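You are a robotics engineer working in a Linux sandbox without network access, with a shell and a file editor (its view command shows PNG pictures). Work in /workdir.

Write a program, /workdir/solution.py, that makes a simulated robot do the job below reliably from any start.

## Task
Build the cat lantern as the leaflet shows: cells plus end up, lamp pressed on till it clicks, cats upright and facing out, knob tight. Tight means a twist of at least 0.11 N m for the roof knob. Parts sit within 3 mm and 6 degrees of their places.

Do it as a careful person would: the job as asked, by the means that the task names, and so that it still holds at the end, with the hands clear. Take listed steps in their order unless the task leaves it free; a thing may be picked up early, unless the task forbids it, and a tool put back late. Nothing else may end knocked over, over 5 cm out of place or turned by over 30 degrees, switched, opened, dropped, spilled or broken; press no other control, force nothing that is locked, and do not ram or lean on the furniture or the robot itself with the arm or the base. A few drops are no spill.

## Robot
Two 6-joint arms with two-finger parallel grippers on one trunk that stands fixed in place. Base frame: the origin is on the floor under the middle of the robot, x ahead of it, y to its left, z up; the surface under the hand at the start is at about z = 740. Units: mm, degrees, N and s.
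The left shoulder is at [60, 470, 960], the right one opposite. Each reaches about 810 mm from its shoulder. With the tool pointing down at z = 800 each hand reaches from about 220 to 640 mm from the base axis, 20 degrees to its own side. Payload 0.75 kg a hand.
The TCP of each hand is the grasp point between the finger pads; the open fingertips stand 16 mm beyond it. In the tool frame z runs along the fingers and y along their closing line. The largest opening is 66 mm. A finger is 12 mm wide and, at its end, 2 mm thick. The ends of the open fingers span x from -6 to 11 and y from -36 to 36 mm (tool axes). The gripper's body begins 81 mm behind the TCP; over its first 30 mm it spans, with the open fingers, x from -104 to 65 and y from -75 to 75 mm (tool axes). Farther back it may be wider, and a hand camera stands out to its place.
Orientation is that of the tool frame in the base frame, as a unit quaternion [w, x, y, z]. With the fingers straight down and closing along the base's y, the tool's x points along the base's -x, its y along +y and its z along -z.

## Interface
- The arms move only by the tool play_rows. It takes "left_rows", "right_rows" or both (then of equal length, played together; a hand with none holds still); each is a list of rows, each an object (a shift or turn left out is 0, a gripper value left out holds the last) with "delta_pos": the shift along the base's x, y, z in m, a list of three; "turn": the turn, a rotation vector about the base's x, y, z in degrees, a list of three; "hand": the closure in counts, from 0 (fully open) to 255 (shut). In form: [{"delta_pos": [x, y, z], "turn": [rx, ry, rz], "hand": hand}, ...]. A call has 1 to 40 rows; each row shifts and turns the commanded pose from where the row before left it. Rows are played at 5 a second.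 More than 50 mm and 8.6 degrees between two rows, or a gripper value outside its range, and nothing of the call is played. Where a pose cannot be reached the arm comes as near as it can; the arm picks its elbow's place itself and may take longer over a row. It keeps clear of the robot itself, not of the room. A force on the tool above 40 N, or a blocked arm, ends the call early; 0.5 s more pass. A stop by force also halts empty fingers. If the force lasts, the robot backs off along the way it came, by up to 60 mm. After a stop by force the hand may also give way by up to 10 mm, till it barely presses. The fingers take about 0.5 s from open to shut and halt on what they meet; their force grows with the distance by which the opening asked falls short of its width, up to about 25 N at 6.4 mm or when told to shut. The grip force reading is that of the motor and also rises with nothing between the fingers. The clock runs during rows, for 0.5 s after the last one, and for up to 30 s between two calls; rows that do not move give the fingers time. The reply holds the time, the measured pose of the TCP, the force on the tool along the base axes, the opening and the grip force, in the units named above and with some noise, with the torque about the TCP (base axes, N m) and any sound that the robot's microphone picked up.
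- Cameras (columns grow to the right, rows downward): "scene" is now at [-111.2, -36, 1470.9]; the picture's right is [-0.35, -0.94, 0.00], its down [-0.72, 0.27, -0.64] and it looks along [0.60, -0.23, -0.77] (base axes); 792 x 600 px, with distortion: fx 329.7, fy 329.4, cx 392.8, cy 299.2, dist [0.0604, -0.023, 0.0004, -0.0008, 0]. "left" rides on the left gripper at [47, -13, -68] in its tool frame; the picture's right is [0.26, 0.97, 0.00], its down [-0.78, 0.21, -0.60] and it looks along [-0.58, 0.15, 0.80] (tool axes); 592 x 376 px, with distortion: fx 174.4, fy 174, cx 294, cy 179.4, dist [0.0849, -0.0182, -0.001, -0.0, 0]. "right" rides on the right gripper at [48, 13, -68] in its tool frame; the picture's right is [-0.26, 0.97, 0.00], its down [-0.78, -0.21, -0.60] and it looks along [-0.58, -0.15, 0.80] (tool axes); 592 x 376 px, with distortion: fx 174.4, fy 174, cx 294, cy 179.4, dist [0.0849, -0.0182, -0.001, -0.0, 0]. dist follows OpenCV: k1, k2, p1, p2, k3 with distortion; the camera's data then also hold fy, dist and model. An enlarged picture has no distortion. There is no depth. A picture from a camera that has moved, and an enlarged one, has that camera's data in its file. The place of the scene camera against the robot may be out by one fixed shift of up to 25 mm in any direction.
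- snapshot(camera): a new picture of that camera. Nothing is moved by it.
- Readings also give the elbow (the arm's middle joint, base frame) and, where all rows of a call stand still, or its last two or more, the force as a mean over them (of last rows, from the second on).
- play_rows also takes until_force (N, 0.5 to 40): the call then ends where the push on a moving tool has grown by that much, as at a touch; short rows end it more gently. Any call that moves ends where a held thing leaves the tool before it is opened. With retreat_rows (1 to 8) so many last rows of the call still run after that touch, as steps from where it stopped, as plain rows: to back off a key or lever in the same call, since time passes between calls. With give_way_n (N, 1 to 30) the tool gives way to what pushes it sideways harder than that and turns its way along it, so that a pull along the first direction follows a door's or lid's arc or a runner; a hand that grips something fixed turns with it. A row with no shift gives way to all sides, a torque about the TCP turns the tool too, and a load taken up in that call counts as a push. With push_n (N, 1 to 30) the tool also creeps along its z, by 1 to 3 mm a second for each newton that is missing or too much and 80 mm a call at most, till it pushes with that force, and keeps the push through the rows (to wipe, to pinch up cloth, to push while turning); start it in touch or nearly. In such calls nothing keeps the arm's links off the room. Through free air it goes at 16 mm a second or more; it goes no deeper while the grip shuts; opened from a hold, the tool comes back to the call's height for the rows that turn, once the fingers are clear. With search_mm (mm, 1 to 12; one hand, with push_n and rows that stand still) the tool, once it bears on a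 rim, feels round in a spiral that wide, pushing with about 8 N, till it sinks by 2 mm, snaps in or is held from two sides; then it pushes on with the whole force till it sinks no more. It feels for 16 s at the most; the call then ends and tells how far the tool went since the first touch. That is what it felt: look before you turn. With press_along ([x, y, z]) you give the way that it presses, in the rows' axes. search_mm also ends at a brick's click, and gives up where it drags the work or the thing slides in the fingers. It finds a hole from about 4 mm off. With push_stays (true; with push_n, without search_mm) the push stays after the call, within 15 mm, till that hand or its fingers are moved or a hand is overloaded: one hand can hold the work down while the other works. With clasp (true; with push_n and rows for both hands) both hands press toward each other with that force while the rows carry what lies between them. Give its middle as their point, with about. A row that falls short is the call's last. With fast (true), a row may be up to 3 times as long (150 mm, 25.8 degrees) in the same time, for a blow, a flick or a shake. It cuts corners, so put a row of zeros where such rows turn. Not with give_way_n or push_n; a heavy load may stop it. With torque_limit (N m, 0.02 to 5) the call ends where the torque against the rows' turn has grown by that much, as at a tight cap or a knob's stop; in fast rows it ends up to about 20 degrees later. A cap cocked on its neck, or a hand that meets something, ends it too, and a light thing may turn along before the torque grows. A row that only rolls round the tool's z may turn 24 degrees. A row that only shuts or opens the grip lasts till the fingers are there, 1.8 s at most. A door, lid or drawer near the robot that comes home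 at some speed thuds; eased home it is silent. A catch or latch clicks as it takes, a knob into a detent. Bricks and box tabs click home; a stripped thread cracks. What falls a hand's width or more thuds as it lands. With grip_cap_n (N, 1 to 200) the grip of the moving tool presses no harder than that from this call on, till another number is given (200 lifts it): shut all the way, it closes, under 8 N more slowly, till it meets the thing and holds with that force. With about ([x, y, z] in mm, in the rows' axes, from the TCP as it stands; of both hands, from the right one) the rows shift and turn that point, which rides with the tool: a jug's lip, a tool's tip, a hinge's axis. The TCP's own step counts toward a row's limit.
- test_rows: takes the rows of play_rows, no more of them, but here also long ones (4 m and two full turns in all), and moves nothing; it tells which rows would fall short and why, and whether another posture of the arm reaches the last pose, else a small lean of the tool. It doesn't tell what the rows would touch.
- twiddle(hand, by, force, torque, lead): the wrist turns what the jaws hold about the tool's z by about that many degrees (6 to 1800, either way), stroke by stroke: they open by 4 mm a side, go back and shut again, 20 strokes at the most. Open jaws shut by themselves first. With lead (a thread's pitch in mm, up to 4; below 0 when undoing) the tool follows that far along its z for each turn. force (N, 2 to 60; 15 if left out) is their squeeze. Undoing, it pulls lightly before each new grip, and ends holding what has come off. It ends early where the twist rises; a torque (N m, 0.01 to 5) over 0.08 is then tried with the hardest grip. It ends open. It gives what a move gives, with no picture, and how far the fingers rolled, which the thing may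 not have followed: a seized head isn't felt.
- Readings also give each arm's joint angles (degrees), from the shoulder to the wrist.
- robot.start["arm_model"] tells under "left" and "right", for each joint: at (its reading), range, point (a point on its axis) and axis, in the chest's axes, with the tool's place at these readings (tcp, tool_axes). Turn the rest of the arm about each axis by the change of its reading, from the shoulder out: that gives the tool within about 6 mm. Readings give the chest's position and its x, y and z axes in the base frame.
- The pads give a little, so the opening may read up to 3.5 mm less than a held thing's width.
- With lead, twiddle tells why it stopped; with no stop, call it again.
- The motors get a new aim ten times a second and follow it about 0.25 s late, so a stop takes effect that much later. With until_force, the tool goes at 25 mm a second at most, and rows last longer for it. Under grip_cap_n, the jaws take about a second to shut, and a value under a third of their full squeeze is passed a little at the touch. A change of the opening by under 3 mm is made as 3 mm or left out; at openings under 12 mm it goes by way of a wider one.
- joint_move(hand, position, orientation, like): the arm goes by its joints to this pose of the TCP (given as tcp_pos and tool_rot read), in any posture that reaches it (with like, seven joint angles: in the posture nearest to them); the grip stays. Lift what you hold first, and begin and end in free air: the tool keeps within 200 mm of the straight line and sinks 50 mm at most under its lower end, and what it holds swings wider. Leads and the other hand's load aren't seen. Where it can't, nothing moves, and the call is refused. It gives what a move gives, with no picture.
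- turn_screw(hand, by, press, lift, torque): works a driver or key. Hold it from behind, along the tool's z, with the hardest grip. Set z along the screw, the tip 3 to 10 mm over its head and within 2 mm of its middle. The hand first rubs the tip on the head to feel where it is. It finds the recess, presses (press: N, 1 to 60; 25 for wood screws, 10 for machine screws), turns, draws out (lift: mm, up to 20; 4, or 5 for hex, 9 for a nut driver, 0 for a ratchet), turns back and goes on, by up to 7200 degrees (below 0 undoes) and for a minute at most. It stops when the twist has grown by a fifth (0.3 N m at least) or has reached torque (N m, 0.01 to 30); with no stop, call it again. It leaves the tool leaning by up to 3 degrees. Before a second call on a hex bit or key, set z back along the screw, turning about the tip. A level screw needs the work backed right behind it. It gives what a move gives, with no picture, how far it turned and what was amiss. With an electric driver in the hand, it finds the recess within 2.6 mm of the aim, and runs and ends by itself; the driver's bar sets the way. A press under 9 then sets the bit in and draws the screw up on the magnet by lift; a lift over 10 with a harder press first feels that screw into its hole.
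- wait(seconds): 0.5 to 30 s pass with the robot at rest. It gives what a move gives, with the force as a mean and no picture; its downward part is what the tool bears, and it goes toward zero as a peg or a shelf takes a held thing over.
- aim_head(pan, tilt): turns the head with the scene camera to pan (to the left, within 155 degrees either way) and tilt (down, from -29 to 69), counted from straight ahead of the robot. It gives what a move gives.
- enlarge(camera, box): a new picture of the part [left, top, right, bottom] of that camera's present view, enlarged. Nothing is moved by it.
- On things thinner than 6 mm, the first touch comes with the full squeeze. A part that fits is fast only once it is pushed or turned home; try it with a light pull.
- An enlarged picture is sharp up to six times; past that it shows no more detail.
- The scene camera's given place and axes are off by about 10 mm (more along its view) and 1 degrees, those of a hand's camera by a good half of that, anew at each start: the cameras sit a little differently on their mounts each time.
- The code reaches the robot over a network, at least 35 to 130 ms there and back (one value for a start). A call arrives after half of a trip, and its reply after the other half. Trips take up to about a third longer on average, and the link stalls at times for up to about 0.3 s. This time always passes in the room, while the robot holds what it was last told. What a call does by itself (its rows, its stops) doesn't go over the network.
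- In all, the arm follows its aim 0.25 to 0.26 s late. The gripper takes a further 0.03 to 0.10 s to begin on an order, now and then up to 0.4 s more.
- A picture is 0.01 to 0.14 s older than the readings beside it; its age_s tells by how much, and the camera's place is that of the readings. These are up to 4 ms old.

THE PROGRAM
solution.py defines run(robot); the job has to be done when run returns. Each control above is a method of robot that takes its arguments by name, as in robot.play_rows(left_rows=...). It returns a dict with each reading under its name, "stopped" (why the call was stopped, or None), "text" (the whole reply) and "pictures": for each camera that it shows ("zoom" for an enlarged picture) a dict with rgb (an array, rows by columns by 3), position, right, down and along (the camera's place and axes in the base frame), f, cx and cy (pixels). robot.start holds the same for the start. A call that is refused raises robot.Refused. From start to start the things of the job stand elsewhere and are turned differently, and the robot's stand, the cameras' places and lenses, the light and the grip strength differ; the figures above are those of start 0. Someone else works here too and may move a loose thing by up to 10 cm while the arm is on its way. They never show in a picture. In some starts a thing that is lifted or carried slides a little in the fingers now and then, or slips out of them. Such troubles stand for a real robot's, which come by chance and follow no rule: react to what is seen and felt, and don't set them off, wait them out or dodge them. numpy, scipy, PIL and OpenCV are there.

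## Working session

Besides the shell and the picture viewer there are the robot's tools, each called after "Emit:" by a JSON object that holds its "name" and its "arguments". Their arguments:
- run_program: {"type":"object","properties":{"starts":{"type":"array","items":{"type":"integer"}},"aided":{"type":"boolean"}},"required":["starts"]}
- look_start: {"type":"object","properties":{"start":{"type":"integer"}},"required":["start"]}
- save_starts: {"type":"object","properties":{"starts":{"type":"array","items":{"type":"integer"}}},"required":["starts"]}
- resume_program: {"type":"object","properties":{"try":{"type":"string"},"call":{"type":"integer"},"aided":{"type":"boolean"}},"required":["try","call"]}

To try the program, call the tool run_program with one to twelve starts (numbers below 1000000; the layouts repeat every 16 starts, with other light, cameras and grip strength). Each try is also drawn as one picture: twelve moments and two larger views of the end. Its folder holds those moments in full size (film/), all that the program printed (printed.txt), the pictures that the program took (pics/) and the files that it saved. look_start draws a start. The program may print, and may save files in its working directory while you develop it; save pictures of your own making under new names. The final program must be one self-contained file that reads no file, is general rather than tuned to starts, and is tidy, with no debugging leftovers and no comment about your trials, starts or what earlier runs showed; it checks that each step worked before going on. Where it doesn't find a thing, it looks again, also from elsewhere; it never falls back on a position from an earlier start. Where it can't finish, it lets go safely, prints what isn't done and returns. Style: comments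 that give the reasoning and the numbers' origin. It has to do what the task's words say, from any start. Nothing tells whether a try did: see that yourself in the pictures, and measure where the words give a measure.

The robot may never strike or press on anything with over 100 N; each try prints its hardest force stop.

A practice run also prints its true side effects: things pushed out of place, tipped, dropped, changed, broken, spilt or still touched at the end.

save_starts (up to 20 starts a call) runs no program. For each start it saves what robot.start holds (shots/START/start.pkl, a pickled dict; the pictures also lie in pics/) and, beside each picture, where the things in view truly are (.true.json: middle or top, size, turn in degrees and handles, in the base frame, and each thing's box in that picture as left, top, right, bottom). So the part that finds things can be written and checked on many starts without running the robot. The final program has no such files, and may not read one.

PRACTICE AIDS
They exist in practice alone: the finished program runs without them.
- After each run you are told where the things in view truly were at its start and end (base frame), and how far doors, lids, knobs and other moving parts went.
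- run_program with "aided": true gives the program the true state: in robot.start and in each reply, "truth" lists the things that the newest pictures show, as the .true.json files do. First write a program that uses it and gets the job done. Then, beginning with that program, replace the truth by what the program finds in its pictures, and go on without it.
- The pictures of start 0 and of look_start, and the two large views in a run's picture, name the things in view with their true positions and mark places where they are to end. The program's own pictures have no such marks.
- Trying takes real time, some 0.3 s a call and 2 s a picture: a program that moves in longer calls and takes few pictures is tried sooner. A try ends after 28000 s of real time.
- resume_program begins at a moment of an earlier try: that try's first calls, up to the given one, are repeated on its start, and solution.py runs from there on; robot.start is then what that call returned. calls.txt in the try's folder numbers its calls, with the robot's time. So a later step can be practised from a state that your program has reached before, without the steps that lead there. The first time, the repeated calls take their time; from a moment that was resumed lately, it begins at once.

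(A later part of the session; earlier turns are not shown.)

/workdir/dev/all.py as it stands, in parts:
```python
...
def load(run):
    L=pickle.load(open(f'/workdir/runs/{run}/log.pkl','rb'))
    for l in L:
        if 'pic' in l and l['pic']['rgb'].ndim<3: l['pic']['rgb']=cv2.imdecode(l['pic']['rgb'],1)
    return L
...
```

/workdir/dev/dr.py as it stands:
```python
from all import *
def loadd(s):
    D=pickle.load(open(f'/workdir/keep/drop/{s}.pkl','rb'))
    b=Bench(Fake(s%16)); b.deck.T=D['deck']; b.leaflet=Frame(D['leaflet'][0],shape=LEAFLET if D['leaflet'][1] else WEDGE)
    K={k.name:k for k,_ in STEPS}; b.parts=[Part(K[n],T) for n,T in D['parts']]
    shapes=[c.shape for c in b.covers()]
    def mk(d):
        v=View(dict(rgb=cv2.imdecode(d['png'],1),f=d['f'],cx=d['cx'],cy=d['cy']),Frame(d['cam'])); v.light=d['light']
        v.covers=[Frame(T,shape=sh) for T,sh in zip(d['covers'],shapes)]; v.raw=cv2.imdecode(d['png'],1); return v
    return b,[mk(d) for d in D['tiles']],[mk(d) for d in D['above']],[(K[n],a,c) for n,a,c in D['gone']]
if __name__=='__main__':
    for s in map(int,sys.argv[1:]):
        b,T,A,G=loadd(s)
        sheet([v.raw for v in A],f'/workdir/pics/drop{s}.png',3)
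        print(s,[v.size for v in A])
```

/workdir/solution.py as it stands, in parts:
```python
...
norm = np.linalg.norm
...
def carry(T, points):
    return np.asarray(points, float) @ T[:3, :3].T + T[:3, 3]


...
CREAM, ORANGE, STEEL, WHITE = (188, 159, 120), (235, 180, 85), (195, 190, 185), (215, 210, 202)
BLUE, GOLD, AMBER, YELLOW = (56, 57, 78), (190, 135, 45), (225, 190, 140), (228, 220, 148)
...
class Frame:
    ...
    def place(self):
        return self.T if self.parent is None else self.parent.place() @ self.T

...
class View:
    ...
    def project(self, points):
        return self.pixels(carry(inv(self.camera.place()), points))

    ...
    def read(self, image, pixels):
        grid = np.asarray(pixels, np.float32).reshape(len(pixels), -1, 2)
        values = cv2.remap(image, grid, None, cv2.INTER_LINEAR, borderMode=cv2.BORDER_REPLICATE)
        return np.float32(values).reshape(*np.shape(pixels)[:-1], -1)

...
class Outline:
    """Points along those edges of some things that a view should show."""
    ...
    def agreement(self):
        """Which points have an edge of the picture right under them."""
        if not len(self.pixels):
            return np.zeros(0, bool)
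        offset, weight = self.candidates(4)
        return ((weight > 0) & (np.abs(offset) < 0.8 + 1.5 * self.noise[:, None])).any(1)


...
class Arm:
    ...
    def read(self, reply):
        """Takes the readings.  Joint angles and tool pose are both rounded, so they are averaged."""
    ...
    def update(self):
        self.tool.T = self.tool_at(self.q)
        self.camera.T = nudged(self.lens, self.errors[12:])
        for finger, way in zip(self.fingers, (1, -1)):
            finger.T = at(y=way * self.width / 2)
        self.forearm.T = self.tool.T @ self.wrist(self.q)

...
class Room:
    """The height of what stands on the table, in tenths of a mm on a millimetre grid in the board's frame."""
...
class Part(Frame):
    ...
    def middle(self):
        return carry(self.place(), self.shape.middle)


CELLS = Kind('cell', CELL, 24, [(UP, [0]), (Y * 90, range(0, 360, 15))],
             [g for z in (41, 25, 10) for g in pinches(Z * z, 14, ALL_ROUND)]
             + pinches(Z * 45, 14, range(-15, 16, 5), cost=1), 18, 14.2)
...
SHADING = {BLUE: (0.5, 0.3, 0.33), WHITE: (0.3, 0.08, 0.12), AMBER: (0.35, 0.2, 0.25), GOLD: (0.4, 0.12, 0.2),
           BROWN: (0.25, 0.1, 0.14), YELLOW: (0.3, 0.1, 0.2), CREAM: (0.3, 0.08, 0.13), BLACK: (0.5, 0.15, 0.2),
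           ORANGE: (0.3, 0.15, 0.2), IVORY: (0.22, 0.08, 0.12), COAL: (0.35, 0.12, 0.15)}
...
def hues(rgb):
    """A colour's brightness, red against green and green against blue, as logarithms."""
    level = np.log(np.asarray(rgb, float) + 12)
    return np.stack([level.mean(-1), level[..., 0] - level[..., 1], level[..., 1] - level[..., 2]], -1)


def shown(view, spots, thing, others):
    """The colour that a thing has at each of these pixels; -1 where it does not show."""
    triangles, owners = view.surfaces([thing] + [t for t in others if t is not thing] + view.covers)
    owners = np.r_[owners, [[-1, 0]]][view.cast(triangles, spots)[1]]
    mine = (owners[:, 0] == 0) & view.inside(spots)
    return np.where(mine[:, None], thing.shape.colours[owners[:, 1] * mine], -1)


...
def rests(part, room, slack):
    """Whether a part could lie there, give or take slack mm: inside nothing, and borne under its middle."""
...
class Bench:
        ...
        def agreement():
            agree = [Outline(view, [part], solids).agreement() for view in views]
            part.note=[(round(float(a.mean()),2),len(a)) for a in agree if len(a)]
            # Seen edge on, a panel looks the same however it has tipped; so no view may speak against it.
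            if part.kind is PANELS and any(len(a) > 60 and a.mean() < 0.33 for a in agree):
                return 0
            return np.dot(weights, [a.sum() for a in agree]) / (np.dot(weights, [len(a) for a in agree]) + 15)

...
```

```bash
cd /workdir && for n in 84 89; do echo == $n; cat runs/023_start$n/out.txt | sed -E 's/ +/ /g' | cut -c1-200 | tail -n +91; done; ls keep/023_start81 keep/023_start81/pics; cat ov.py; cat rep.py
```

```text
== 84
 241.9 #89 mem 354
 241.9 #89 CHOSE cell [124.18 335.21 24.83] left tilt 5.00 [ 0. 0. 45.]
 253.2 #90 travel left 1 [-22.37 56.67 38.46 3.52 81.47 -21.83] 
 259.1 #92 tool left 0.85 565 [-0.89 0.43 -0.65 0.03 -0.29 0.06]
 259.1 #94 measure cell [(1.0, 3), (0.94, 170)] [0.86] [ 0.24 -0.4 0.57 -0.31 -0.66 -0.95]
 263.6 #96 reached [0. 0. 0.] [ 0.43 0.23 2.08 -0.18 0.15 0.08] [ 8. -2.7 -2. ]
 265.0 #97 reached [-0.21 -0.12 -1.04] [-0.33 -0.35 -2.3 0.11 -0.1 -0.02] [-10.6 4.7 -0.8]
 266.4 #98 reached [-0.05 0.06 0.11] [-1.63 -0.28 -0.39 0.02 -0.45 0.07] [ 4. -2.4 -1.2]
 267.8 #99 reached [0.77 0.2 0.31] [ 1.14 0.52 1.89 -0.08 0.1 -0.16] [-2.9 1. -2.6]
 269.2 #100 reached [ 0.19 -0.06 -0.64] [-1.7 -0.59 -2. 0.12 -0.43 0.11] [13.7 -6.1 -0.2]
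 270.6 #101 reached [1.05 0.24 0.36] [ 0.93 0.24 2.98 0.11 -0.07 -0.13] [19.3 -8. -2.3]
 272.7 #102 TROUBLE the fingers did not get hold of the cell
 272.7 #102 CHOSE cell [124.13 334.95 25.4 ] left tilt 5.00 [ 0. 0. 45.]
 276.8 #103 travel left 1 [-22.41 55.63 40.47 3.44 80.12 -21. ] 
 278.4 #105 tool left 0.71 559 [-0.02 -0.01 -0.59 -0.02 0.05 0.06]
 278.4 #107 measure cell [(0.89, 157)] [0.77 0.71] [-1.45 0.2 -0.75 -0.09 0.49 -0.48]
 283.0 #109 reached [0. 0. 0.] [-1.65 0.08 -1.67 0.06 -0.14 -0.23] [ 0.4 0.6 -1.3]
 284.4 #110 reached [ 0.83 -0.04 0.83] [ 1.25 0.99 4.21 0.03 -0.16 0.01] [18. -8.6 -2.3]
 285.8 #111 reached [ 0.2 -0.53 -1.27] [-0.61 0.23 -3.24 -0.05 0.01 0.02] [-13.3 6.1 -1. ]
 287.2 #112 reached [ 0.5 -0.65 0.35] [-0.46 -0.14 -0.09 0.09 -0.21 -0.09] [ 8.8 -3.3 -1.5]
 288.2 #113 gripped cell 12.60 [-0.05 0.13 -0.2 0. -0.04 -0.08] [-8.6 4. 0.2]
 290.2 #114 bring left inf 0 5.50 inf
 290.2 #114 TROUBLE no clear way for the left arm
 290.2 #114 bring left inf 0 5.53 inf
 290.2 #114 TROUBLE no clear way for the left arm
 290.2 #114 bring left inf 0 5.55 inf
 290.2 #114 TROUBLE no clear way for the left arm
 290.2 #114 bring left inf 0 5.59 inf
 290.2 #114 TROUBLE no clear way for the left arm
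 290.2 #114 bring left inf 0 5.61 inf
 290.2 #114 TROUBLE no clear way for the left arm
 290.2 #114 bring left inf 0 5.65 inf
 290.2 #114 TROUBLE no clear way for the left arm
 290.2 #114 bring left inf 0 5.66 inf
 290.2 #114 TROUBLE no clear way for the left arm
 290.2 #114 bring left inf 0 5.70 inf
 290.2 #114 TROUBLE no clear way for the left arm
 290.2 #114 bring left inf 0 5.72 inf
 290.2 #114 TROUBLE no clear way for the left arm
 290.2 #114 bring left inf 0 5.76 inf
 290.2 #114 TROUBLE no clear way for the left arm
 290.2 #114 bring left inf 0 5.79 inf
 290.2 #114 TROUBLE no clear way for the left arm
 290.2 #114 bring left inf 0 6.16 15.21
 290.2 #114 TROUBLE no clear way for the left arm
 290.2 #114 bring left inf 0 6.39 15.21
 290.2 #114 TROUBLE no clear way for the left arm
 290.2 #114 bring left inf 0 7.20 15.21
 290.2 #114 TROUBLE no clear way for the left arm
 290.2 #114 bring left inf 0 7.54 15.21
 290.2 #114 TROUBLE no clear way for the left arm
 290.2 #114 GAVE UP no clear way for the left arm
 324.2 #116 travel left 1 [ 5.7 -29.96 116.7 -1. 83.31 5.73] 
 329.3 #117 END real 873 cpu 182
== 89
 261.1 #89 tool left 0.75 632 [ 0.27 -0.29 1.21 0.16 -0.17 -0.13]
 261.1 #89 travel left 1 [ -19.05 20.08 94.27 -6.37 50.33 -150. ] 
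 264.9 #91 tool left 0.68 731 [ 0.08 -0.5 0.09 -0.05 0.23 0.12]
 264.9 #91 doubtful cell 0.31 [149.59 188.33 -6.92] 89.75
 264.9 #91 doubtful cell 0.30 [138.05 188.36 6.98] 88.50
 264.9 #91 doubtful cell 0.27 [-59.83 267.24 7.08] 88.95
 264.9 #91 travel left 2 [ -69.78 24.13 114.96 68.19 37.78 -118.3 ] 
 301.3 #92 surprise left 18.22 [ 0.3 0.28 -0.34 0.39 -0.43 -0.19] [1 1 1 1 1 1]
 301.3 #93 tool left 0.76 409 [-0.36 -0.24 -0.41 -0.18 0.13 0.15]
 301.3 #93 doubtful cell 0.26 [138.8 139.36 7.1 ] 90.06
 301.3 #93 travel left 1 [ 5.7 -29.96 116.7 -1. 83.31 5.73] 
 310.5 #94 travel right 1 [43.15 52.68 52.75 -8.93 61.33 68.25] 
 315.7 #96 tool right 0.82 555 [ 0.31 -0.17 0.96 -0.06 -0.41 0.01]
 315.7 #96 GAVE UP a cell is nowhere to be seen
 315.7 #96 travel right 1 [ -5.7 -29.96 116.7 1. 83.31 -5.73] 
 351.0 #97 END real 933 cpu 248
keep/023_start81:
calls.txt
film
film.png
log.pkl
o0006_1.jpg
o0008_2.jpg
o0010_3.jpg
o0012_4.jpg
o0014_5.jpg
o0017_6.jpg
o0019_7.jpg
o0021_8.jpg
o0023_9.jpg
o0025_10.jpg
out.txt
pics
printed.txt
solution.py

keep/023_start81/pics:
000_left.json
000_left.png
000_right.json
000_right.png
000_scene.json
000_scene.png
005_zoom.json
005_zoom.png
008_zoom.json
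008_zoom.png
011_zoom.json
011_zoom.png
013_zoom.json
013_zoom.png
017_zoom.json
017_zoom.png
019_zoom.json
019_zoom.png
024_zoom.json
024_zoom.png
027_zoom.json
027_zoom.png
030_zoom.json
030_zoom.png
033_zoom.json
033_zoom.png
036_zoom.json
036_zoom.png
import sys,glob,cv2,numpy as np
# ov.py run out cols scale first last [step] : sheet of overlay pictures by call number
run,out,cols,sc,a,b=sys.argv[1],sys.argv[2],int(sys.argv[3]),float(sys.argv[4]),int(sys.argv[5]),int(sys.argv[6])
d=glob.glob('/workdir/runs/'+run+'*')[0]
fs=sorted(glob.glob(d+'/o[0-9]*_*.jpg'),key=lambda f:[int(x) for x in f.split('/')[-1][1:-4].split('_')])
fs=[f for f in fs if a<=int(f.split('/')[-1][1:5])<=b]
W=int(592*sc);H=int(400*sc); S=np.zeros((H*((len(fs)+cols-1)//cols),W*cols,3),'u1')
for k,f in enumerate(fs):
    im=cv2.imread(f); s=min(W/im.shape[1],H/im.shape[0]); im=cv2.resize(im,(int(im.shape[1]*s),int(im.shape[0]*s)),interpolation=cv2.INTER_AREA if s<1 else cv2.INTER_CUBIC)
    S[k//cols*H:k//cols*H+im.shape[0],k%cols*W:k%cols*W+im.shape[1]]=im
cv2.imwrite('/workdir/pics/'+out+'.png',S); print(len(fs))
import pickle,sys,glob
L=pickle.load(open(glob.glob('/workdir/runs/'+sys.argv[1]+'*/log.pkl')[0],'rb'))
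for n in map(int,sys.argv[2:]):
    name,k,r=L[n]; print('#',n,name,{a:(b if not a.endswith('rows') else len(b)) for a,b in k.items()})
    print('  '+'\n  '.join(x for x in r['text'].split('\n') if not x.startswith(('left_','chest','head','right_elbow')) ))
```

```bash
cd /workdir && python ov.py 023_start81 pics/a.png 3 0.8 0 30
```

```text
10
```

View /workdir/pics/pics/a.png.png

```text
The path /workdir/pics/pics/a.png.png does not exist. Please provide a valid path.
```

```bash
cd /workdir && python ov.py 023_start81 a 3 0.8 0 30; ls pics | head -50
```

```text
10
a.png
a10.png
a7.png
b.png
c.png
cats.png
cell0.png
d.png
diff.png
drop64.png
drop65.png
drop67.png
drop71.png
drop72.png
drop74.png
end.png
f_cell.png
f_dif.png
f_lamp.png
f_post.png
f_roof.png
lamp.png
m.png
m0.png
m1.png
```

View /workdir/pics/a.png

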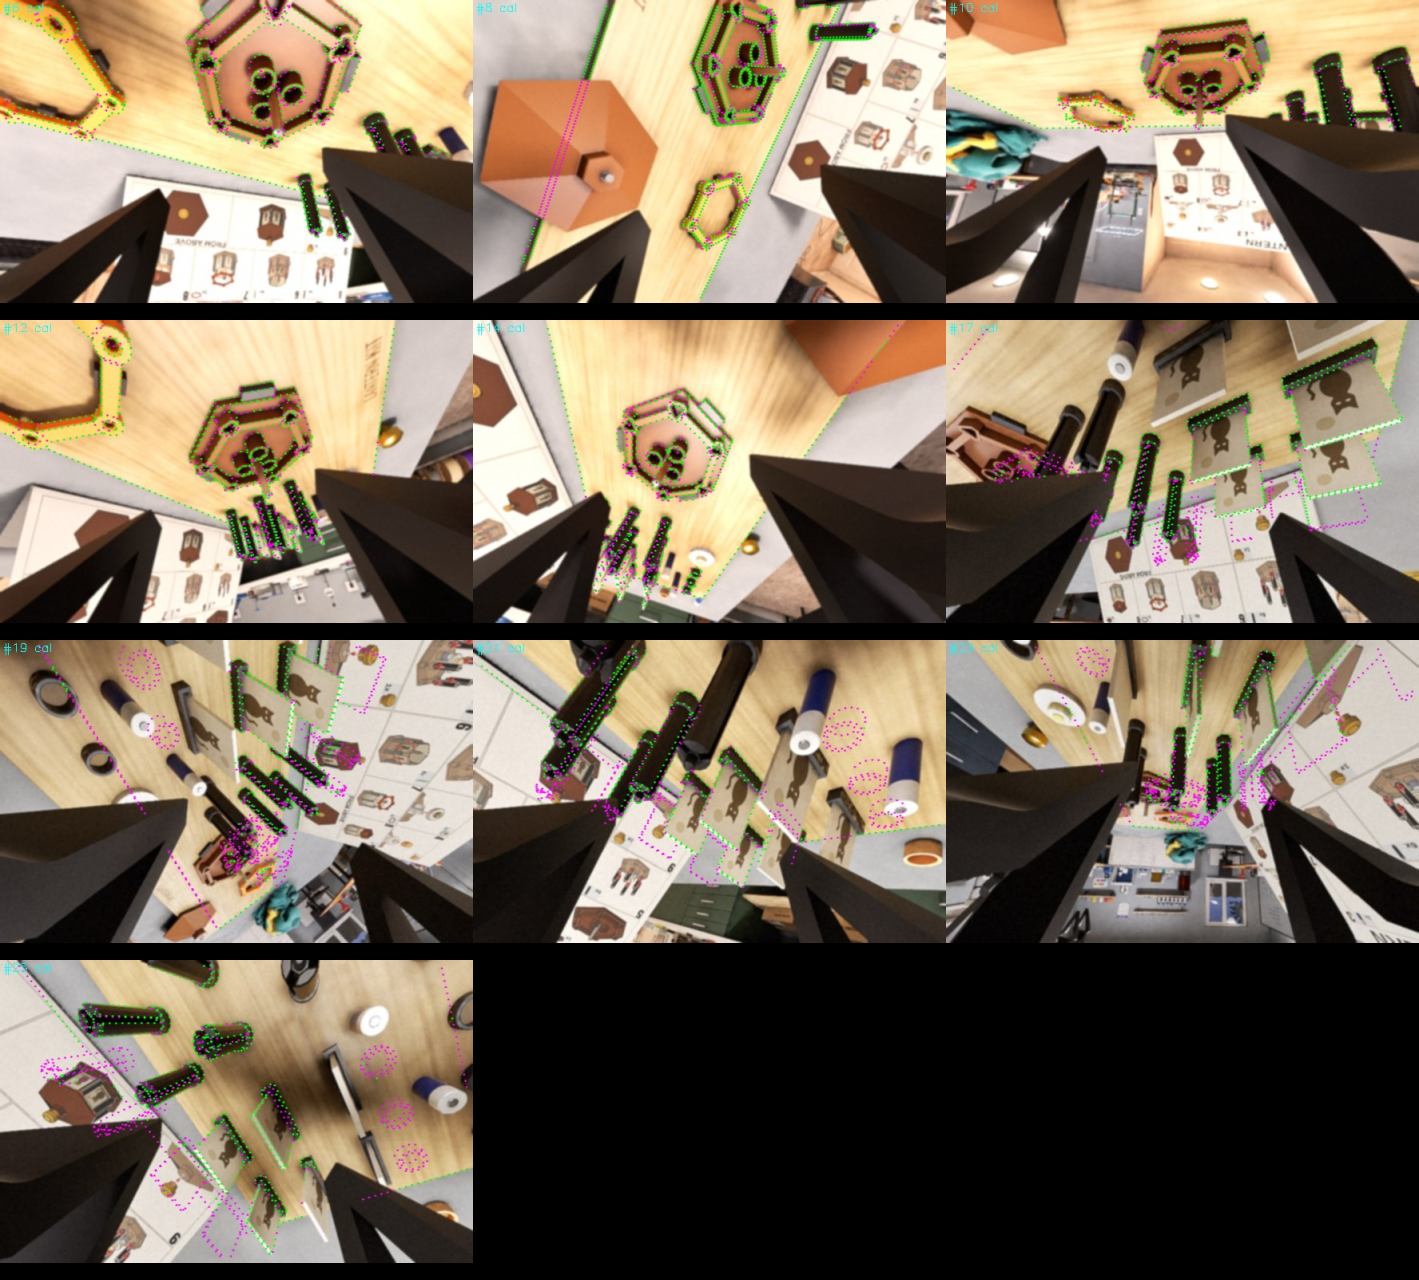

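```bash
cd /workdir && python ov.py 023_start89 b 3 0.8 45 100; cat dev/ld.py; cat dev/all.py; cat dev/state.py; ls dev; grep -h " cal " runs/0{19,20,22,23}*/out.txt | awk '{print $5}' | sort -n | awk '{a[NR]=$1} END{print NR; for(i=1;i<=25;i++) printf "%s ",a[i]; print a[int(NR/10)],a[int(NR/2)]}'
```

```text
6
from bundle import *
import k as K
def load(run):
    L=pickle.load(open(f'/workdir/runs/{run}/log.pkl','rb'))
    for l in L:
        if 'pic' in l and l['pic']['rgb'].ndim<3: l['pic']['rgb']=cv2.imdecode(l['pic']['rgb'],1)
    return L
def rq(l,h): return K.ik(h,l['r'][h+'_tcp_pos'],K.q2R(l['r'][h+'_tool_rot']))
np.set_printoptions(precision=3,suppress=True,linewidth=200)
exec(open('/workdir/src/20_shapes.py').read())
def static():
    return [Frame(at(),shape=BASE),Frame(at(),shape=BOARD),Frame(at(*FRAME_REST),shape=FRAME)]+[Frame(at(*p,1,-90),shape=POST) for p in POST_HOLDERS]+[Frame(at(*p,.3)@pose(R=turn(Y*2.3)),shape=PANEL) for p in PANEL_RACKS]
import glob,pickle,time,json,sys,os,re
ALL=[]
def dbg(*a): pass
def keep(*a): pass
for _f in sorted(glob.glob('/workdir/src/*.py')): exec(compile(re.sub(r'(?m)^(\s*)#dbg ',r'\1',open(_f).read()),_f,'exec'))
np.set_printoptions(precision=2,suppress=True,linewidth=200)
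def load(run):
    L=pickle.load(open(f'/workdir/runs/{run}/log.pkl','rb'))
    for l in L:
        if 'pic' in l and l['pic']['rgb'].ndim<3: l['pic']['rgb']=cv2.imdecode(l['pic']['rgb'],1)
    return L
def static():
    return [Frame(at(),shape=BOARD),Frame(at(),shape=BASE),Frame(at(*FRAME_REST),shape=FRAME)]+[Frame(at(*p,1,-90),shape=POST) for p in POST_HOLDERS]+[Frame(at(*p,.3)@pose(R=turn(Y*2.3)),shape=PANEL) for p in PANEL_RACKS]
def overlay(v,things,others=(),sc=1,title=''):
    im=cv2.resize(v.smooth,None,fx=sc,fy=sc,interpolation=cv2.INTER_CUBIC)
    o=Outline(v,list(things),list(others),most=3000); ok=o.agreement()
    for q,a in zip(o.pixels,ok):
        cv2.circle(im,tuple(np.round(((q+.5)*sc-.5)*8).astype(int)),6,(0,255,0) if a else (255,0,255),-1,cv2.LINE_AA,3)
    cv2.putText(im,title,(3,14),0,.5,(0,255,255),1)
    return im
def sheet(ims,out='/workdir/pics/a.png',cols=3):
    h=max(i.shape[0] for i in ims); w=max(i.shape[1] for i in ims)
    W=np.zeros((h*((len(ims)+cols-1)//cols),w*cols,3),'u1')
    for k,i in enumerate(ims): W[k//cols*h:k//cols*h+i.shape[0],k%cols*w:k%cols*w+i.shape[1]]=i
    cv2.imwrite(out,W[...,::-1])
class Fake:
    def __init__(s,n): s.start=pickle.load(open(f'/workdir/shots/{n}/start.pkl','rb'))
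POST00={0:(382,42),1:(482,-8),2:(482,42),3:(432,92),4:(482,42),5:(382,-58),6:(482,-8),7:(432,-108),8:(432,42),9:(382,-58),10:(382,92),11:(432,-8),12:(432,92),13:(432,-8),14:(482,-58),15:(432,92)}
def origin(n): return np.array([POST00[n%16][0]+8,POST00[n%16][1]-122,754.])
def rundir(run):
    return (glob.glob(f'/workdir/keep/{run}*')+glob.glob(f'/workdir/runs/{run}*'))[0]
class Log:
    def __init__(s,run):
        s.d=rundir(run); s.all=pickle.load(open(s.d+'/log.pkl','rb')); s.start=s.all[0][2]
        s.calls=[l for l in s.all if l[0]!='note']; s.notes=[l[1] for l in s.all if l[0]=='note']
    def pic(s,n):
        k=sum(c[0]=='enlarge' for c in s.calls[:n]); f=sorted(glob.glob(s.d+'/pics/*_zoom.png'),key=lambda f:int(f.split('/')[-1].split('_')[0]))[k]
        p=s.calls[n][2]['pictures']['zoom']; return dict(p,rgb=cv2.imread(f)[...,::-1].copy())
def survey(n):
    """scene views, hand views (frozen), truth of survey run of layout n"""
    L=Log('0[01][089]_start%d'%(16+n)); S=[]; H=[]
    for k in L.notes:
        v=View(L.pic(k['n']),Frame(k['cam'])); v.n=k['n']
        v.covers=[Frame(k['deck'],shape=DECK)]
        for T,w,F,side in zip(k['tools'],k['widths'],k['forearms'],('right','left')):
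            v.covers+=[Frame(T@at(y=s*w/2),shape=f) for f,s in zip(FINGERS,(1,-1))]+[Frame(T,shape=PALMS[side]),Frame(F,shape=LOWER_ARM)]
        (S if k['tag']=='scene' else H).append(v)
    tr={(t['name'],tuple(t['centre'])):t for k in L.notes for t in L.calls[k['n']][2].get('truth',[]) if 'centre' in t}
    return S,H,list(tr.values()),L

# ---- dev: state snapshots for resume_program
import pickle, base64, zlib
def slim(start):
    s={a:b for a,b in start.items() if a!='pictures'}
    s['pictures']={a:dict({x:y for x,y in p.items() if x!='rgb'},shape=np.shape(p['rgb'])) for a,p in start['pictures'].items()}
    return s
def dump_state(b):
    return pickle.loads(pickle.dumps(dict(start=slim(b.robot.start),eye=b.eye.T,deck=b.deck.T,leaflet=(b.leaflet.T,b.leaflet.shape is LEAFLET),
        arms=[{k:v for k,v in a.__dict__.items() if isinstance(v,(np.ndarray,float,int)) or k=='sightings'} for a in b.arms],
        parts=[(p.kind.name,{k:v for k,v in p.__dict__.items() if k not in('kind','shape','points','parent')},[a.tool for a in b.arms].index(p.parent) if p.parent else None) for p in b.parts])))
def load_state(b,s):
    b.eye.T,b.deck.T,b.surveyed=s['eye'],s['deck'],True
    b.leaflet=Frame(s['leaflet'][0],shape=LEAFLET if s['leaflet'][1] else WEDGE)
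    for a,d in zip(b.arms,s['arms']): a.__dict__.update(d); a.update()
    K={k.name:k for k,_ in STEPS}; b.parts=[]
    for name,d,held in s['parts']:
        p=Part(K[name],d['T']); p.__dict__.update(d); p.parent=None if held is None else b.arms[held].tool; b.parts.append(p)
def fat(start):
    for p in start['pictures'].values(): p['rgb']=np.zeros(p['shape'],np.uint8)
    return start
a1.py
a2.py
a3.py
a4.py
a5.py
a6.py
all.py
arms.pkl
b1.py
b2.py
b3.py
b4.py
b5.py
b6.py
b7.py
b8.py
bund.py
bundle.py
c1.py
c2.py
c3.py
cal.pkl
cams.pkl
collect.py
cols.pkl
d1.py
d1a.txt
d1b.txt
d2.py
d3.py
d4.py
dr.py
e0.py
e1.py
e2.py
harness.py
j1.pkl
j1.py
j2.py
j3.py
j4.py
j5.py
j6.py
k.py
k1.py
k2.py
k3.py
k4.py
kin0.py
lab0.pkl
lab1.pkl
lab10.pkl
lab11.pkl
lab12.pkl
lab13.pkl
lab14.pkl
lab15.pkl
lab2.pkl
lab3.pkl
lab4.pkl
lab5.pkl
lab6.pkl
lab7.pkl
lab8.pkl
lab9.pkl
ld.py
m1.py
m2.py
m3.py
meas.py
p1.pkl
p2.py
p2a.txt
p2b.txt
p3.py
p4.py
p5.py
pa.txt
pb.txt
pm.py
pv.py
replay.py
s1.py
s2.py
s3.py
s4.py
s5.py
s6.py
s7.py
sl.py
sl0.py
slides.py
sp.py
sp2.py
state.py
sv.py
sz.py
x0.py
x1.py
x2.py
x3.py
x4.py
x5.py
459
0.24 0.35 0.41 0.44 0.44 0.53 0.55 0.57 0.57 0.57 0.57 0.59 0.59 0.59 0.59 0.60 0.60 0.60 0.60 0.60 0.60 0.60 0.60 0.60 0.60 0.63 0.69
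```

View /workdir/pics/b.png

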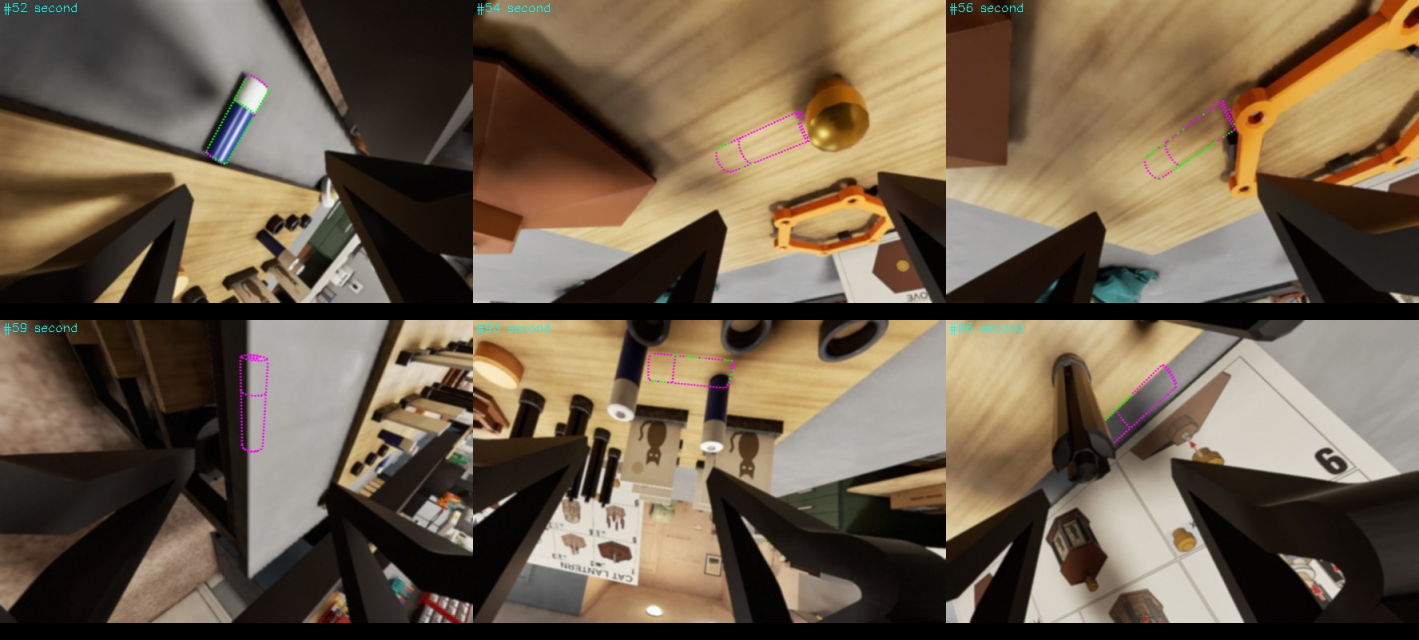

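```bash
cd /workdir/dev && cat replay.py; cat s6.py | head -40; cat d3.py | head -40; ls ../keep ../runs | tr '\n' ' '; for d in ../runs/02*; do echo -n "$(basename $d):$(ls $d/pics 2>/dev/null | wc -l) "; done
```

```text
# replay.py RUN : reruns runs/RUN/solution.py on its log, and saves states.pkl at each fill
import sys,glob,pickle,re,os,cv2
d=glob.glob('/workdir/runs/'+sys.argv[1])[0]
src=open(d+'/solution.py').read().split('# ---- dev harness')[0]
exec(src); exec(open('/workdir/dev/state.py').read()); ALL=[]
def dbg(*a): pass
def keep(*a): pass
L=pickle.load(open(d+'/log.pkl','rb')); files=sorted(glob.glob(d+'/pics/*_zoom.png'),key=lambda f:int(f.split('/')[-1].split('_')[0]))
class R:
    start=L[0][2]; n=0; k=0; Refused=KeyError
    def __getattr__(s,name):
        def g(**k):
            s.n+=1; nm,kk,r=L[s.n]
            if nm!=name or (name=='enlarge' and k!=kk): print('differs at',s.n,k,kk)
            assert nm==name
            if name=='enlarge': r['pictures']['zoom']['rgb']=cv2.imread(files[s.k])[...,::-1].copy(); s.k+=1
            return r
        return g
r=R(); S={}; fill=Builder.fill
def f(self,o): S[r.n]=dump_state(self.bench); pickle.dump(S,open(d+'/states.pkl','wb')); fill(self,o)
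Builder.fill=f
try: run(r)
finally: print(sorted(S))
# crops round the dropped posts in all views
from dr import *
def truth(s,b):
    L=pickle.load(open(f'/workdir/runs/021_start{s}/log.pkl','rb')); k0=[k for k,(n,a,r) in enumerate(L) if n=='wait'][-1]
    tr={(x['name'],tuple(x['centre'])):x for n,a,r in L[k0+1:] for x in r.get('truth',[]) if 'centre' in x and ('post' in x['name'] or 'panel' in x['name'])}
    tr=[(n,np.array(c)-origin(s),x) for (n,c),x in tr.items() if not any(norm(p.middle()-np.array(c)+origin(s))<6 for p in b.parts)]
    home=[p for p in kit_in_holders() for n,c,x in tr if p.kind.name in n and norm(p.middle()-c)<6 and x['tilt']<8]
    return [t for t in tr if not any(norm(p.middle()-t[1])<6 for p in home)],home
if __name__=='__main__':
  ims=[]
  for s in map(int,sys.argv[1:]):
    b,T,V,G=loadd(s); tr,home=truth(s,b)
    for n,c,x in tr:
        print(s,n,c,{k:v for k,v in x.items() if k not in('box','name','centre')})
        if 'post' not in n: continue
        p=Part(POSTS,pose(c-POST.middle))
        for v in sightings(T+V,p,4):
            u=v.project(c); r=65*v.f/carry(inv(v.camera.place()),c)[2]
            im=cv2.warpAffine(v.raw,np.array([[150/r,0,150-u[0]*150/r],[0,150/r,150-u[1]*150/r]]),(300,300),flags=cv2.INTER_CUBIC)
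            cv2.putText(im,'%d %.1f px/mm'%(s,r/65),(3,14),0,.5,(0,255,255),1); ims.append(im)
  sheet(ims,'/workdir/pics/a.png',4)
from all import *
from d1 import refine
ims=[]
for n,kind,pos in((4,KNOBS,(-230,-90)),(10,DIFFUSERS,(-124,-19)),(10,DIFFUSERS,(27,263))):
    S,H,tr,L=survey(n); known=static(); refine(S,known); refine(S,known)
    for v in H: v.camera.cov=spread(1,.25); fit([v],known,[v.camera],known)
    for v in S+H: note_light(v,known[0],known)
    sp=[(v,s) for v in S+H for s in stray_spots(v,known) if norm(v.on_level(s,10)[:2]-pos)<kind.shape.radius+10]
    print(n,kind.name,[((S+H).index(v),np.round(v.on_level(s,10)[:2])) for v,s in sp])
    c=sorted([(slid_to_edges(p,v),p,v) for v,s in sp for p in guesses(kind,v,s)],key=lambda x:-x[0])
    for k,(sc,p,v) in enumerate(c[:4]):
        m=p.middle(); cm=colour_match([v],p,known); su=rests(p,Room(known),6)
        best=[v]+sightings([w for w in S+H if w is not v],p,2)
        r=fit(best,[p],[p],known); print('  %.2f'%sc,(S+H).index(v),m,'t%.0f'%angle_between(p.T[:3,2],Z),'col %.2f'%cm,su,'%.2f %d'%r[:2],p.middle(),rests(p,Room(known),2.5),[round(float(Outline(w,[p],known).agreement().mean()),2) for w in best])
        if k<2:
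            for w in (best+best)[:3]:
                im=overlay(w,[p],known,sc=2); c0=w.project(p.middle())*2; r=int(1.5*kind.shape.radius*w.f/carry(inv(w.camera.place()),p.middle())[2]*2)
                ims.append(cv2.resize(cv2.getRectSubPix(im,(2*r,2*r),tuple(map(float,c0))),(260,260)))
    if n==10 and pos[0]<0:
        for v in S:
            if v.inside(v.project(np.r_[pos,9])):
                im=v.rgb.astype('u1').copy(); im[v.found]=(255,0,0); ims.append(cv2.resize(cv2.getRectSubPix(im,(130,130),tuple(map(float,v.project(np.r_[pos,9])))),(260,260),interpolation=0)); print(v.faint)
sheet(ims,cols=6)
../keep: 007_start10 008_start16 008_start17 009_start18 009_start19 009_start20 009_start21 009_start22 009_start23 009_start24 010_start25 010_start26 010_start27 010_start28 010_start29 010_start30 010_start31 011_start21 011_start23 011_start24 011_start26 013_start21 013_start23 013_start24 013_start26 019_start49 019_start50 019_start51 019_start52 019_start53 019_start54 019_start57 019_start59 019_start60 019_start61 019_start62 019_start63 023_start81 023_start84 023_start89 drop m_018_start32.pkl m_018_start36.pkl m_018_start39.pkl m_018_start40.pkl m_018_start42.pkl m_019_start53.pkl m_019_start54.pkl m_019_start57.pkl m_019_start60.pkl m_019_start62.pkl m_019_start63.pkl m_020_start64.pkl m_020_start65.pkl m_020_start66.pkl m_020_start67.pkl m_020_start68.pkl m_020_start71.pkl m_020_start72.pkl m_020_start74.pkl m_020_start75.pkl m_020_start76.pkl m_020_start77.pkl m_020_start79.pkl post_65.pkl sol013.py sv_018_start32.pkl sv_018_start36.pkl sv_018_start39.pkl sv_018_start40.pkl sv_018_start42.pkl sv_019_start49.pkl sv_019_start50.pkl sv_019_start51.pkl sv_019_start52.pkl sv_019_start53.pkl sv_019_start54.pkl sv_019_start57.pkl sv_019_start59.pkl sv_019_start60.pkl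 sv_019_start61.pkl sv_019_start62.pkl sv_019_start63.pkl  ../runs: 002_start0 003_start11 003_start4 004_start5 005_start10 005_start7 006_start10 007_start10 008_start16 008_start17 009_start18 009_start19 009_start20 009_start21 009_start22 009_start23 009_start24 010_start25 010_start26 010_start27 010_start28 010_start29 010_start30 010_start31 011_start21 011_start23 011_start24 011_start26 012_start21 013_start21 013_start23 013_start24 013_start26 014_start21 015_start21 016_start21 017_start21 018_start32 018_start33 018_start34 018_start35 018_start36 018_start37 018_start39 018_start40 018_start42 018_start43 018_start45 018_start46 019_start49 019_start50 019_start51 019_start52 019_start53 019_start54 019_start57 019_start59 019_start60 019_start61 019_start62 019_start63 020_start64 020_start65 020_start66 020_start67 020_start68 020_start71 020_start72 020_start74 020_start75 020_start76 020_start77 020_start79 021_start64 021_start65 021_start66 021_start67 021_start68 021_start71 021_start72 021_start74 022_start101 022_start102 022_start103 022_start104 022_start105 022_start106 022_start110 022_start111 023_start80 023_start81 023_start82 023_start83 023_start84 023_start85 023_start86 023_start88 023_start89 023_start91 023_start93 023_start94 020_start64:1434 020_start65:1054 020_start66:1076 020_start67:1044 020_start68:1066 020_start71:932 020_start72:1068 020_start74:984 020_start75:1418 020_start76:1096 020_start77:1030 020_start79:1050 021_start64:116 021_start65:120 021_start66:102 021_start67:118 021_start68:110 021_start71:118 021_start72:120 021_start74:118 022_start101:508 022_start102:630 022_start103:880 022_start104:764 022_start105:794 022_start106:202 022_start110:240 022_start111:552 023_start80:972 023_start81:28 023_start82:1096 023_start83:1062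 023_start84:106 023_start85:926 023_start86:1162 023_start88:1062 023_start89:98 023_start91:1038 023_start93:1050 023_start94:978 
```

```bash
cd /workdir/dev && cat sv.py; cat > rp.py <<'EOF'
# rp.py : replay helper.  G=replay('023_start89') gives the run's own program with a robot that plays its log back
import sys,glob,pickle,re,os,cv2,time
import numpy as np
np.set_printoptions(precision=2,suppress=True,linewidth=200)
class Stop(BaseException): pass
def replay(run,src=None,verbose=False):
    d=(glob.glob('/workdir/keep/'+run)+glob.glob('/workdir/runs/'+run))[0]
    G={'ALL':[],'dbg':(lambda *a:print(*a)) if verbose else (lambda *a:None),'keep':lambda *a:None,'mark':lambda b:None,'SKIP':[]}
    exec(compile(src or open(d+'/solution.py').read().split('# ---- dev harness')[0],'sol','exec'),G)
    L=pickle.load(open(d+'/log.pkl','rb')); files=sorted(glob.glob(d+'/pics/*_zoom.png'),key=lambda f:int(f.split('/')[-1].split('_')[0]))
    class R:
        start=L[0][2]; n=0; k=0; Refused=KeyError; until=1e9
        def __getattr__(s,name):
            def g(**k):
                if s.n+1>=len(L) or s.n>=s.until: raise Stop()
                s.n+=1; nm,kk,r=L[s.n]
                if nm!=name or (name=='enlarge' and k!=kk): print('differs at',s.n,nm,name,str(k)[:80],str(kk)[:80])
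                assert nm==name
                if name=='enlarge': r=dict(r,pictures={'zoom':dict(r['pictures']['zoom'],rgb=cv2.imread(files[s.k])[...,::-1].copy())}); s.k+=1
                return r
            return g
    G['R']=R(); G['L']=L
    return G
EOF
cat > t89.py <<'EOF'
from rp import *
G=replay('023_start89'); globals().update({k:v for k,v in G.items() if k[0]!='_'})
_r=G['rating']; KEEP=[]
def rating(part,views,known):
    r=_r(part,views,known)
    if norm(part.middle()-[-162,135,-7])<8 and part.kind is CELLS:
        print(R.n,'%.2f'%r,np.array(part.note),part.middle(),part.T[:3,2],'rests',rests(part,Room(known),2.5))
        for v in views:
            corners = v.project(carry(part.place(), part.points[::5]))
            spots = np.stack(np.meshgrid(*np.linspace(corners.min(0), corners.max(0), 22).T), -1).reshape(-1, 2)
            colours = shown(v, spots, part, known); a=Outline(v,[part],known).agreement(); s='    agree %.2f %d'%(a.mean() if len(a) else 0,len(a))
            for c in (BLUE,WHITE):
                m=spots[(colours==c).all(1)]
                if len(m)>5: s+=' %s %s'%(np.median(v.read(v.smooth,m),0),(np.median(hues(v.read(v.smooth,m)),0)-v.light-hues(c))/SHADING[c])
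            print(s,'light',v.light)
    return r
G['rating']=rating
try: G['run'](R)
except Stop: pass
EOF
time python t89.py 2>&1 | cut -c1-200 | head -70
```

```text
# sv.py RUN... : replays the survey of a run, and saves its views to keep/sv_RUN.pkl
import sys,glob,pickle,re,os,cv2
for RUN in sys.argv[1:]:
    d=glob.glob('/workdir/runs/'+RUN)[0]; G={}
    exec(open(d+'/solution.py').read().split('# ---- dev harness')[0],G); G.update(ALL=[],dbg=lambda *a:0,keep=lambda *a:0,mark=lambda b:0)
    exec(open('/workdir/dev/state.py').read(),G)
    L=pickle.load(open(d+'/log.pkl','rb')); files=sorted(glob.glob(d+'/pics/*_zoom.png'),key=lambda f:int(f.split('/')[-1].split('_')[0]))
    class R:
        start=L[0][2]; n=0; k=0; Refused=KeyError
        def __getattr__(s,name):
            def g(**k):
                s.n+=1; nm,kk,r=L[s.n]
                assert nm==name,s.n
                if name=='enlarge': r=dict(r,pictures={'zoom':dict(r['pictures']['zoom'],rgb=cv2.imread(files[s.k])[...,::-1].copy())}); s.k+=1
                return r
            return g
    r=R(); B=G['Builder'](r); look=G['Bench'].look
    def lk(self,*a,**k): v=look(self,*a,**k); v.png=cv2.imencode('.png',cv2.imread(files[r.k-1])[...,::-1])[1]; v.scene=a[0] is None; return v
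    G['Bench'].look=lk
    names={id(G['DECK']):'DECK',id(G['LOWER_ARM']):'LOWER_ARM',id(G['FINGERS'][0]):'FINGERS[0]',id(G['FINGERS'][1]):'FINGERS[1]',id(G['PALMS']['left']):'PALMS["left"]',id(G['PALMS']['right']):'PALMS["right"]'}
    def ident(wanted,searched,views,*a):
        pickle.dump(dict(state=G['dump_state'](B.bench),views=[dict(png=v.png,f=v.f,cx=v.centre[0],cy=v.centre[1],cam=v.camera.place(),scene=v.scene,covers=[(c.T,names[id(c.shape)]) for c in v.covers]) for v in views]),open('/workdir/keep/sv_%s.pkl'%RUN,'wb'))
        raise StopIteration
    G['identify']=ident
    try: B.survey()
    except StopIteration: print(RUN,'ok',r.n,flush=True)
    except Exception as e: print(RUN,'failed',repr(e),flush=True)
49 0.48 [  0.72 173.     0.81] [-162.25  134.98   -6.76] [-1.    0.07  0.01] rests True
    agree 0.64 76 [ 65.  79. 164.] [ 0.87 -0.72 -1.06] [130. 113. 103.] [-1.52  0.64  0.05] light [-0.1   0.05  0.04]
    agree 0.73 55 [ 84.5  92.  149.5] [ 1.35 -0.36 -0.59] [231.  230.5 228. ] [ 1.09 -0.92 -0.74] light [-0.24  0.05  0.06]
    agree 0.86 43 [ 60.   92.5 200. ] [ 0.82 -1.21 -1.52] [253.  253.  252.5] [ 0.49 -0.32 -0.5 ] light [0.04 0.   0.02]
49 0.48 [  0.73 174.     0.81] [-162.28  134.99   -6.76] [-1.    0.07  0.01] rests True
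    agree 0.74 54 [ 85.   92.5 149.5] [ 1.36 -0.36 -0.59] [231. 230. 228.] [ 1.09 -0.89 -0.74] light [-0.24  0.05  0.06]
    agree 0.64 76 [ 65.  79. 164.] [ 0.85 -0.73 -1.06] [130. 113. 103.] [-1.52  0.64  0.08] light [-0.1   0.05  0.04]
    agree 0.86 43 [ 60.   92.5 200. ] [ 0.82 -1.2  -1.52] [253. 253. 253.] [ 0.49 -0.32 -0.5 ] light [0.04 0.   0.02]
49 0.48 [  0.73 172.     0.82] [-162.26  134.97   -6.75] [-1.    0.07  0.01] rests True
    agree 0.74 54 [ 83.  94. 149.] [ 1.36 -0.37 -0.59] [231. 230. 228.] [ 1.08 -0.89 -0.74] light [-0.24  0.05  0.06]
    agree 0.63 76 [ 65.  79. 164.] [ 0.85 -0.73 -1.06] [130. 113. 103.] [-1.52  0.64  0.06] light [-0.1   0.05  0.04]
    agree 0.84 43 [ 60.   92.5 200. ] [ 0.83 -1.21 -1.51] [253. 253. 253.] [ 0.49 -0.32 -0.5 ] light [0.04 0.   0.02]
49 0.07 [  0.64 165.     0.13] [-162.25  134.97   -6.83] [ 1.   -0.07  0.02] rests True
    agree 0.75 55 [177. 176. 196.] [ 2.38 -0.21  0.05] [ 82.  91. 144.] [-1.39 -1.66 -4.  ] light [-0.24  0.05  0.06]
    agree 0.45 69 [115. 110. 161.] [ 1.22 -0.01 -0.09] [ 61.  79. 163.] [-2.18 -3.3  -5.65] light [-0.1   0.05  0.04]
    agree 0.78 41 [103.  121.5 217.5] [ 1.28 -0.22 -0.38] [ 59.  90. 196.] [-2.31 -5.03 -6.72] light [0.04 0.   0.02]
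49 0.47 [  0.72 173.     0.81] [-162.24  134.98   -6.76] [-1.    0.07  0.01] rests True
    agree 0.74 54 [ 84.5  92.  149. ] [ 1.36 -0.36 -0.59] [231.  230.5 228. ] [ 1.09 -0.94 -0.74] light [-0.24  0.05  0.06]
    agree 0.64 76 [ 65.  78. 164.] [ 0.85 -0.73 -1.06] [130. 113. 103.] [-1.52  0.64  0.06] light [-0.1   0.05  0.04]
    agree 0.86 43 [ 60.   92.5 200. ] [ 0.82 -1.2  -1.51] [253. 253. 253.] [ 0.49 -0.32 -0.5 ] light [0.04 0.   0.02]
49 0.49 [  0.73 173.     0.81] [-162.27  134.98   -6.75] [-1.    0.07  0.01] rests True
    agree 0.74 54 [ 84.  94. 149.] [ 1.36 -0.36 -0.59] [231. 230. 228.] [ 1.09 -0.89 -0.74] light [-0.24  0.05  0.06]
    agree 0.63 76 [ 65.  79. 164.] [ 0.85 -0.73 -1.07] [130. 113. 103.] [-1.52  0.64  0.08] light [-0.1   0.05  0.04]
    agree 0.84 43 [ 60.   92.5 200. ] [ 0.82 -1.21 -1.52] [253. 253. 253.] [ 0.49 -0.32 -0.5 ] light [0.04 0.   0.02]
49 0.48 [  0.72 173.     0.81] [-162.26  134.98   -6.75] [-1.    0.07  0.01] rests True
    agree 0.86 43 [ 60.   92.5 200. ] [ 0.82 -1.21 -1.52] [253.  253.  252.5] [ 0.49 -0.32 -0.5 ] light [0.04 0.   0.02]
    agree 0.64 76 [ 65.  79. 164.] [ 0.85 -0.73 -1.06] [130. 113. 103.] [-1.52  0.64  0.08] light [-0.1   0.05  0.04]
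    agree 0.73 55 [ 84.5  92.  149. ] [ 1.35 -0.36 -0.59] [231. 230. 228.] [ 1.09 -0.92 -0.74] light [-0.24  0.05  0.06]
52 0.50 [  0.73 216.     0.81] [-162.06  134.94   -6.91] [-1.    0.07  0.01] rests True
    agree 0.87 85 [ 71.   89.  166.5] [ 1.29 -0.56 -1.17] [221. 222. 219.] [ 0.92 -0.72 -1.17] light [-0.23  0.04  0.12]
    agree 0.64 76 [ 64.  79. 164.] [ 0.85 -0.73 -1.08] [130. 113. 103.] [-1.52  0.67  0.04] light [-0.1   0.05  0.04]
    agree 0.73 55 [ 85.  92. 150.] [ 1.34 -0.36 -0.59] [232.5 232.  229.5] [ 1.1  -0.94 -0.74] light [-0.24  0.05  0.06]
52 0.50 [  0.74 216.     0.81] [-162.05  134.94   -6.95] [-1.    0.07  0.01] rests True
    agree 0.88 85 [ 71.   88.  166.5] [ 1.29 -0.57 -1.15] [223. 223. 220.] [ 0.94 -0.72 -1.14] light [-0.23  0.04  0.12]
    agree 0.64 76 [ 64.  79. 164.] [ 0.86 -0.73 -1.08] [130. 113. 103.] [-1.52  0.67  0.03] light [-0.1   0.05  0.04]
    agree 0.73 55 [ 85.  92. 150.] [ 1.34 -0.36 -0.6 ] [232.5 232.  230. ] [ 1.1  -0.94 -0.74] light [-0.24  0.05  0.06]
52 0.48 [  0.7  216.     0.81] [-161.98  134.95   -6.97] [-1.    0.07  0.01] rests True
    agree 0.86 85 [ 70.   88.5 166. ] [ 1.29 -0.56 -1.13] [223. 223. 219.] [ 0.94 -0.72 -1.14] light [-0.23  0.04  0.12]
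    agree 0.64 76 [ 65.   79.  163.5] [ 0.86 -0.72 -1.08] [130. 113. 103.] [-1.52  0.67  0.07] light [-0.1   0.05  0.04]
    agree 0.71 55 [ 85.   92.  148.5] [ 1.34 -0.37 -0.59] [232.5 232.  230. ] [ 1.11 -0.94 -0.74] light [-0.24  0.05  0.06]
52 0.49 [  0.72 216.     0.81] [-162.01  134.96   -6.97] [-1.    0.07  0.01] rests True
    agree 0.85 85 [ 71.  89. 166.] [ 1.3  -0.56 -1.08] [223.5 223.5 220. ] [ 0.95 -0.72 -1.14] light [-0.23  0.04  0.12]
    agree 0.64 76 [ 64.  78. 164.] [ 0.84 -0.72 -1.08] [130. 113. 103.] [-1.52  0.67  0.05] light [-0.1   0.05  0.04]
    agree 0.71 55 [ 84.5  92.  148.5] [ 1.34 -0.37 -0.59] [232.5 232.  229.5] [ 1.11 -0.94 -0.74] light [-0.24  0.05  0.06]
52 0.50 [  0.74 216.     0.81] [-162.03  134.94   -6.96] [-1.    0.07  0.01] rests True
    agree 0.87 85 [ 70.5  88.5 166. ] [ 1.29 -0.57 -1.14] [223. 223. 219.] [ 0.94 -0.72 -1.17] light [-0.23  0.04  0.12]
    agree 0.64 76 [ 64.  79. 164.] [ 0.85 -0.73 -1.07] [130. 113. 103.] [-1.52  0.67  0.04] light [-0.1   0.05  0.04]
    agree 0.73 55 [ 86.  93. 150.] [ 1.34 -0.37 -0.59] [232.5 232.  230. ] [ 1.1  -0.94 -0.74] light [-0.24  0.05  0.06]
52 0.49 [  0.72 216.     0.81] [-162.02  134.95   -6.96] [-1.    0.07  0.01] rests True
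    agree 0.86 85 [ 71.   88.  166.5] [ 1.29 -0.56 -1.13] [223. 223. 219.] [ 0.94 -0.72 -1.14] light [-0.23  0.04  0.12]
    agree 0.64 76 [ 64.  79. 164.] [ 0.86 -0.72 -1.08] [130. 113. 103.] [-1.52  0.67  0.05] light [-0.1   0.05  0.04]
    agree 0.73 55 [ 85.  92. 149.] [ 1.34 -0.37 -0.59] [232.5 232.  230. ] [ 1.1  -0.94 -0.74] light [-0.24  0.05  0.06]
91 0.48 [  0.72 197.     0.8 ] [-161.86  135.02   -7.05] [-1.    0.07  0.01] rests True
    agree 0.64 36 [ 97. 109. 172.] [ 1.5  -0.27 -0.47] [220.  221.5 220. ] [ 0.74 -0.33 -0.38] light [-0.17 -0.    0.01]
    agree 0.84 85 [ 70.  89. 167.] [ 1.3  -0.55 -1.16] [224.5 224.5 221. ] [ 0.96 -0.72 -1.15] light [-0.23  0.04  0.12]
    agree 0.64 76 [ 64.   78.5 163.5] [ 0.85 -0.71 -1.08] [130. 113. 102.] [-1.52  0.72  0.09] light [-0.1   0.05  0.04]
91 0.47 [  0.7 194.    0.8] [-161.85  134.97   -7.02] [-1.    0.07  0.01] rests True
    agree 0.76 33 [ 91.  97. 138.] [ 1.37 -0.16 -0.18] [213. 211. 209.] [ 0.74 -0.57 -0.7 ] light [-0.22  0.03  0.06]
    agree 0.85 85 [ 69.5  88.5 167. ] [ 1.3  -0.58 -1.17] [223. 224. 221.] [ 0.95 -0.72 -1.17] light [-0.23  0.04  0.12]
    agree 0.64 76 [ 64.  79. 163.] [ 0.86 -0.72 -1.07] [130. 112. 102.] [-1.53  0.71  0.09] light [-0.1   0.05  0.04]
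Stopped: a cell is nowhere to be seen.  Not done: cell, cell, cell, lamp, diffuser, post, post, post, post, post, post, panel, panel, panel, panel, panel, panel, top frame, roof, knob, tightening the 
real	3m28.393s
user	4m23.629s
sys	0m0.274s
```

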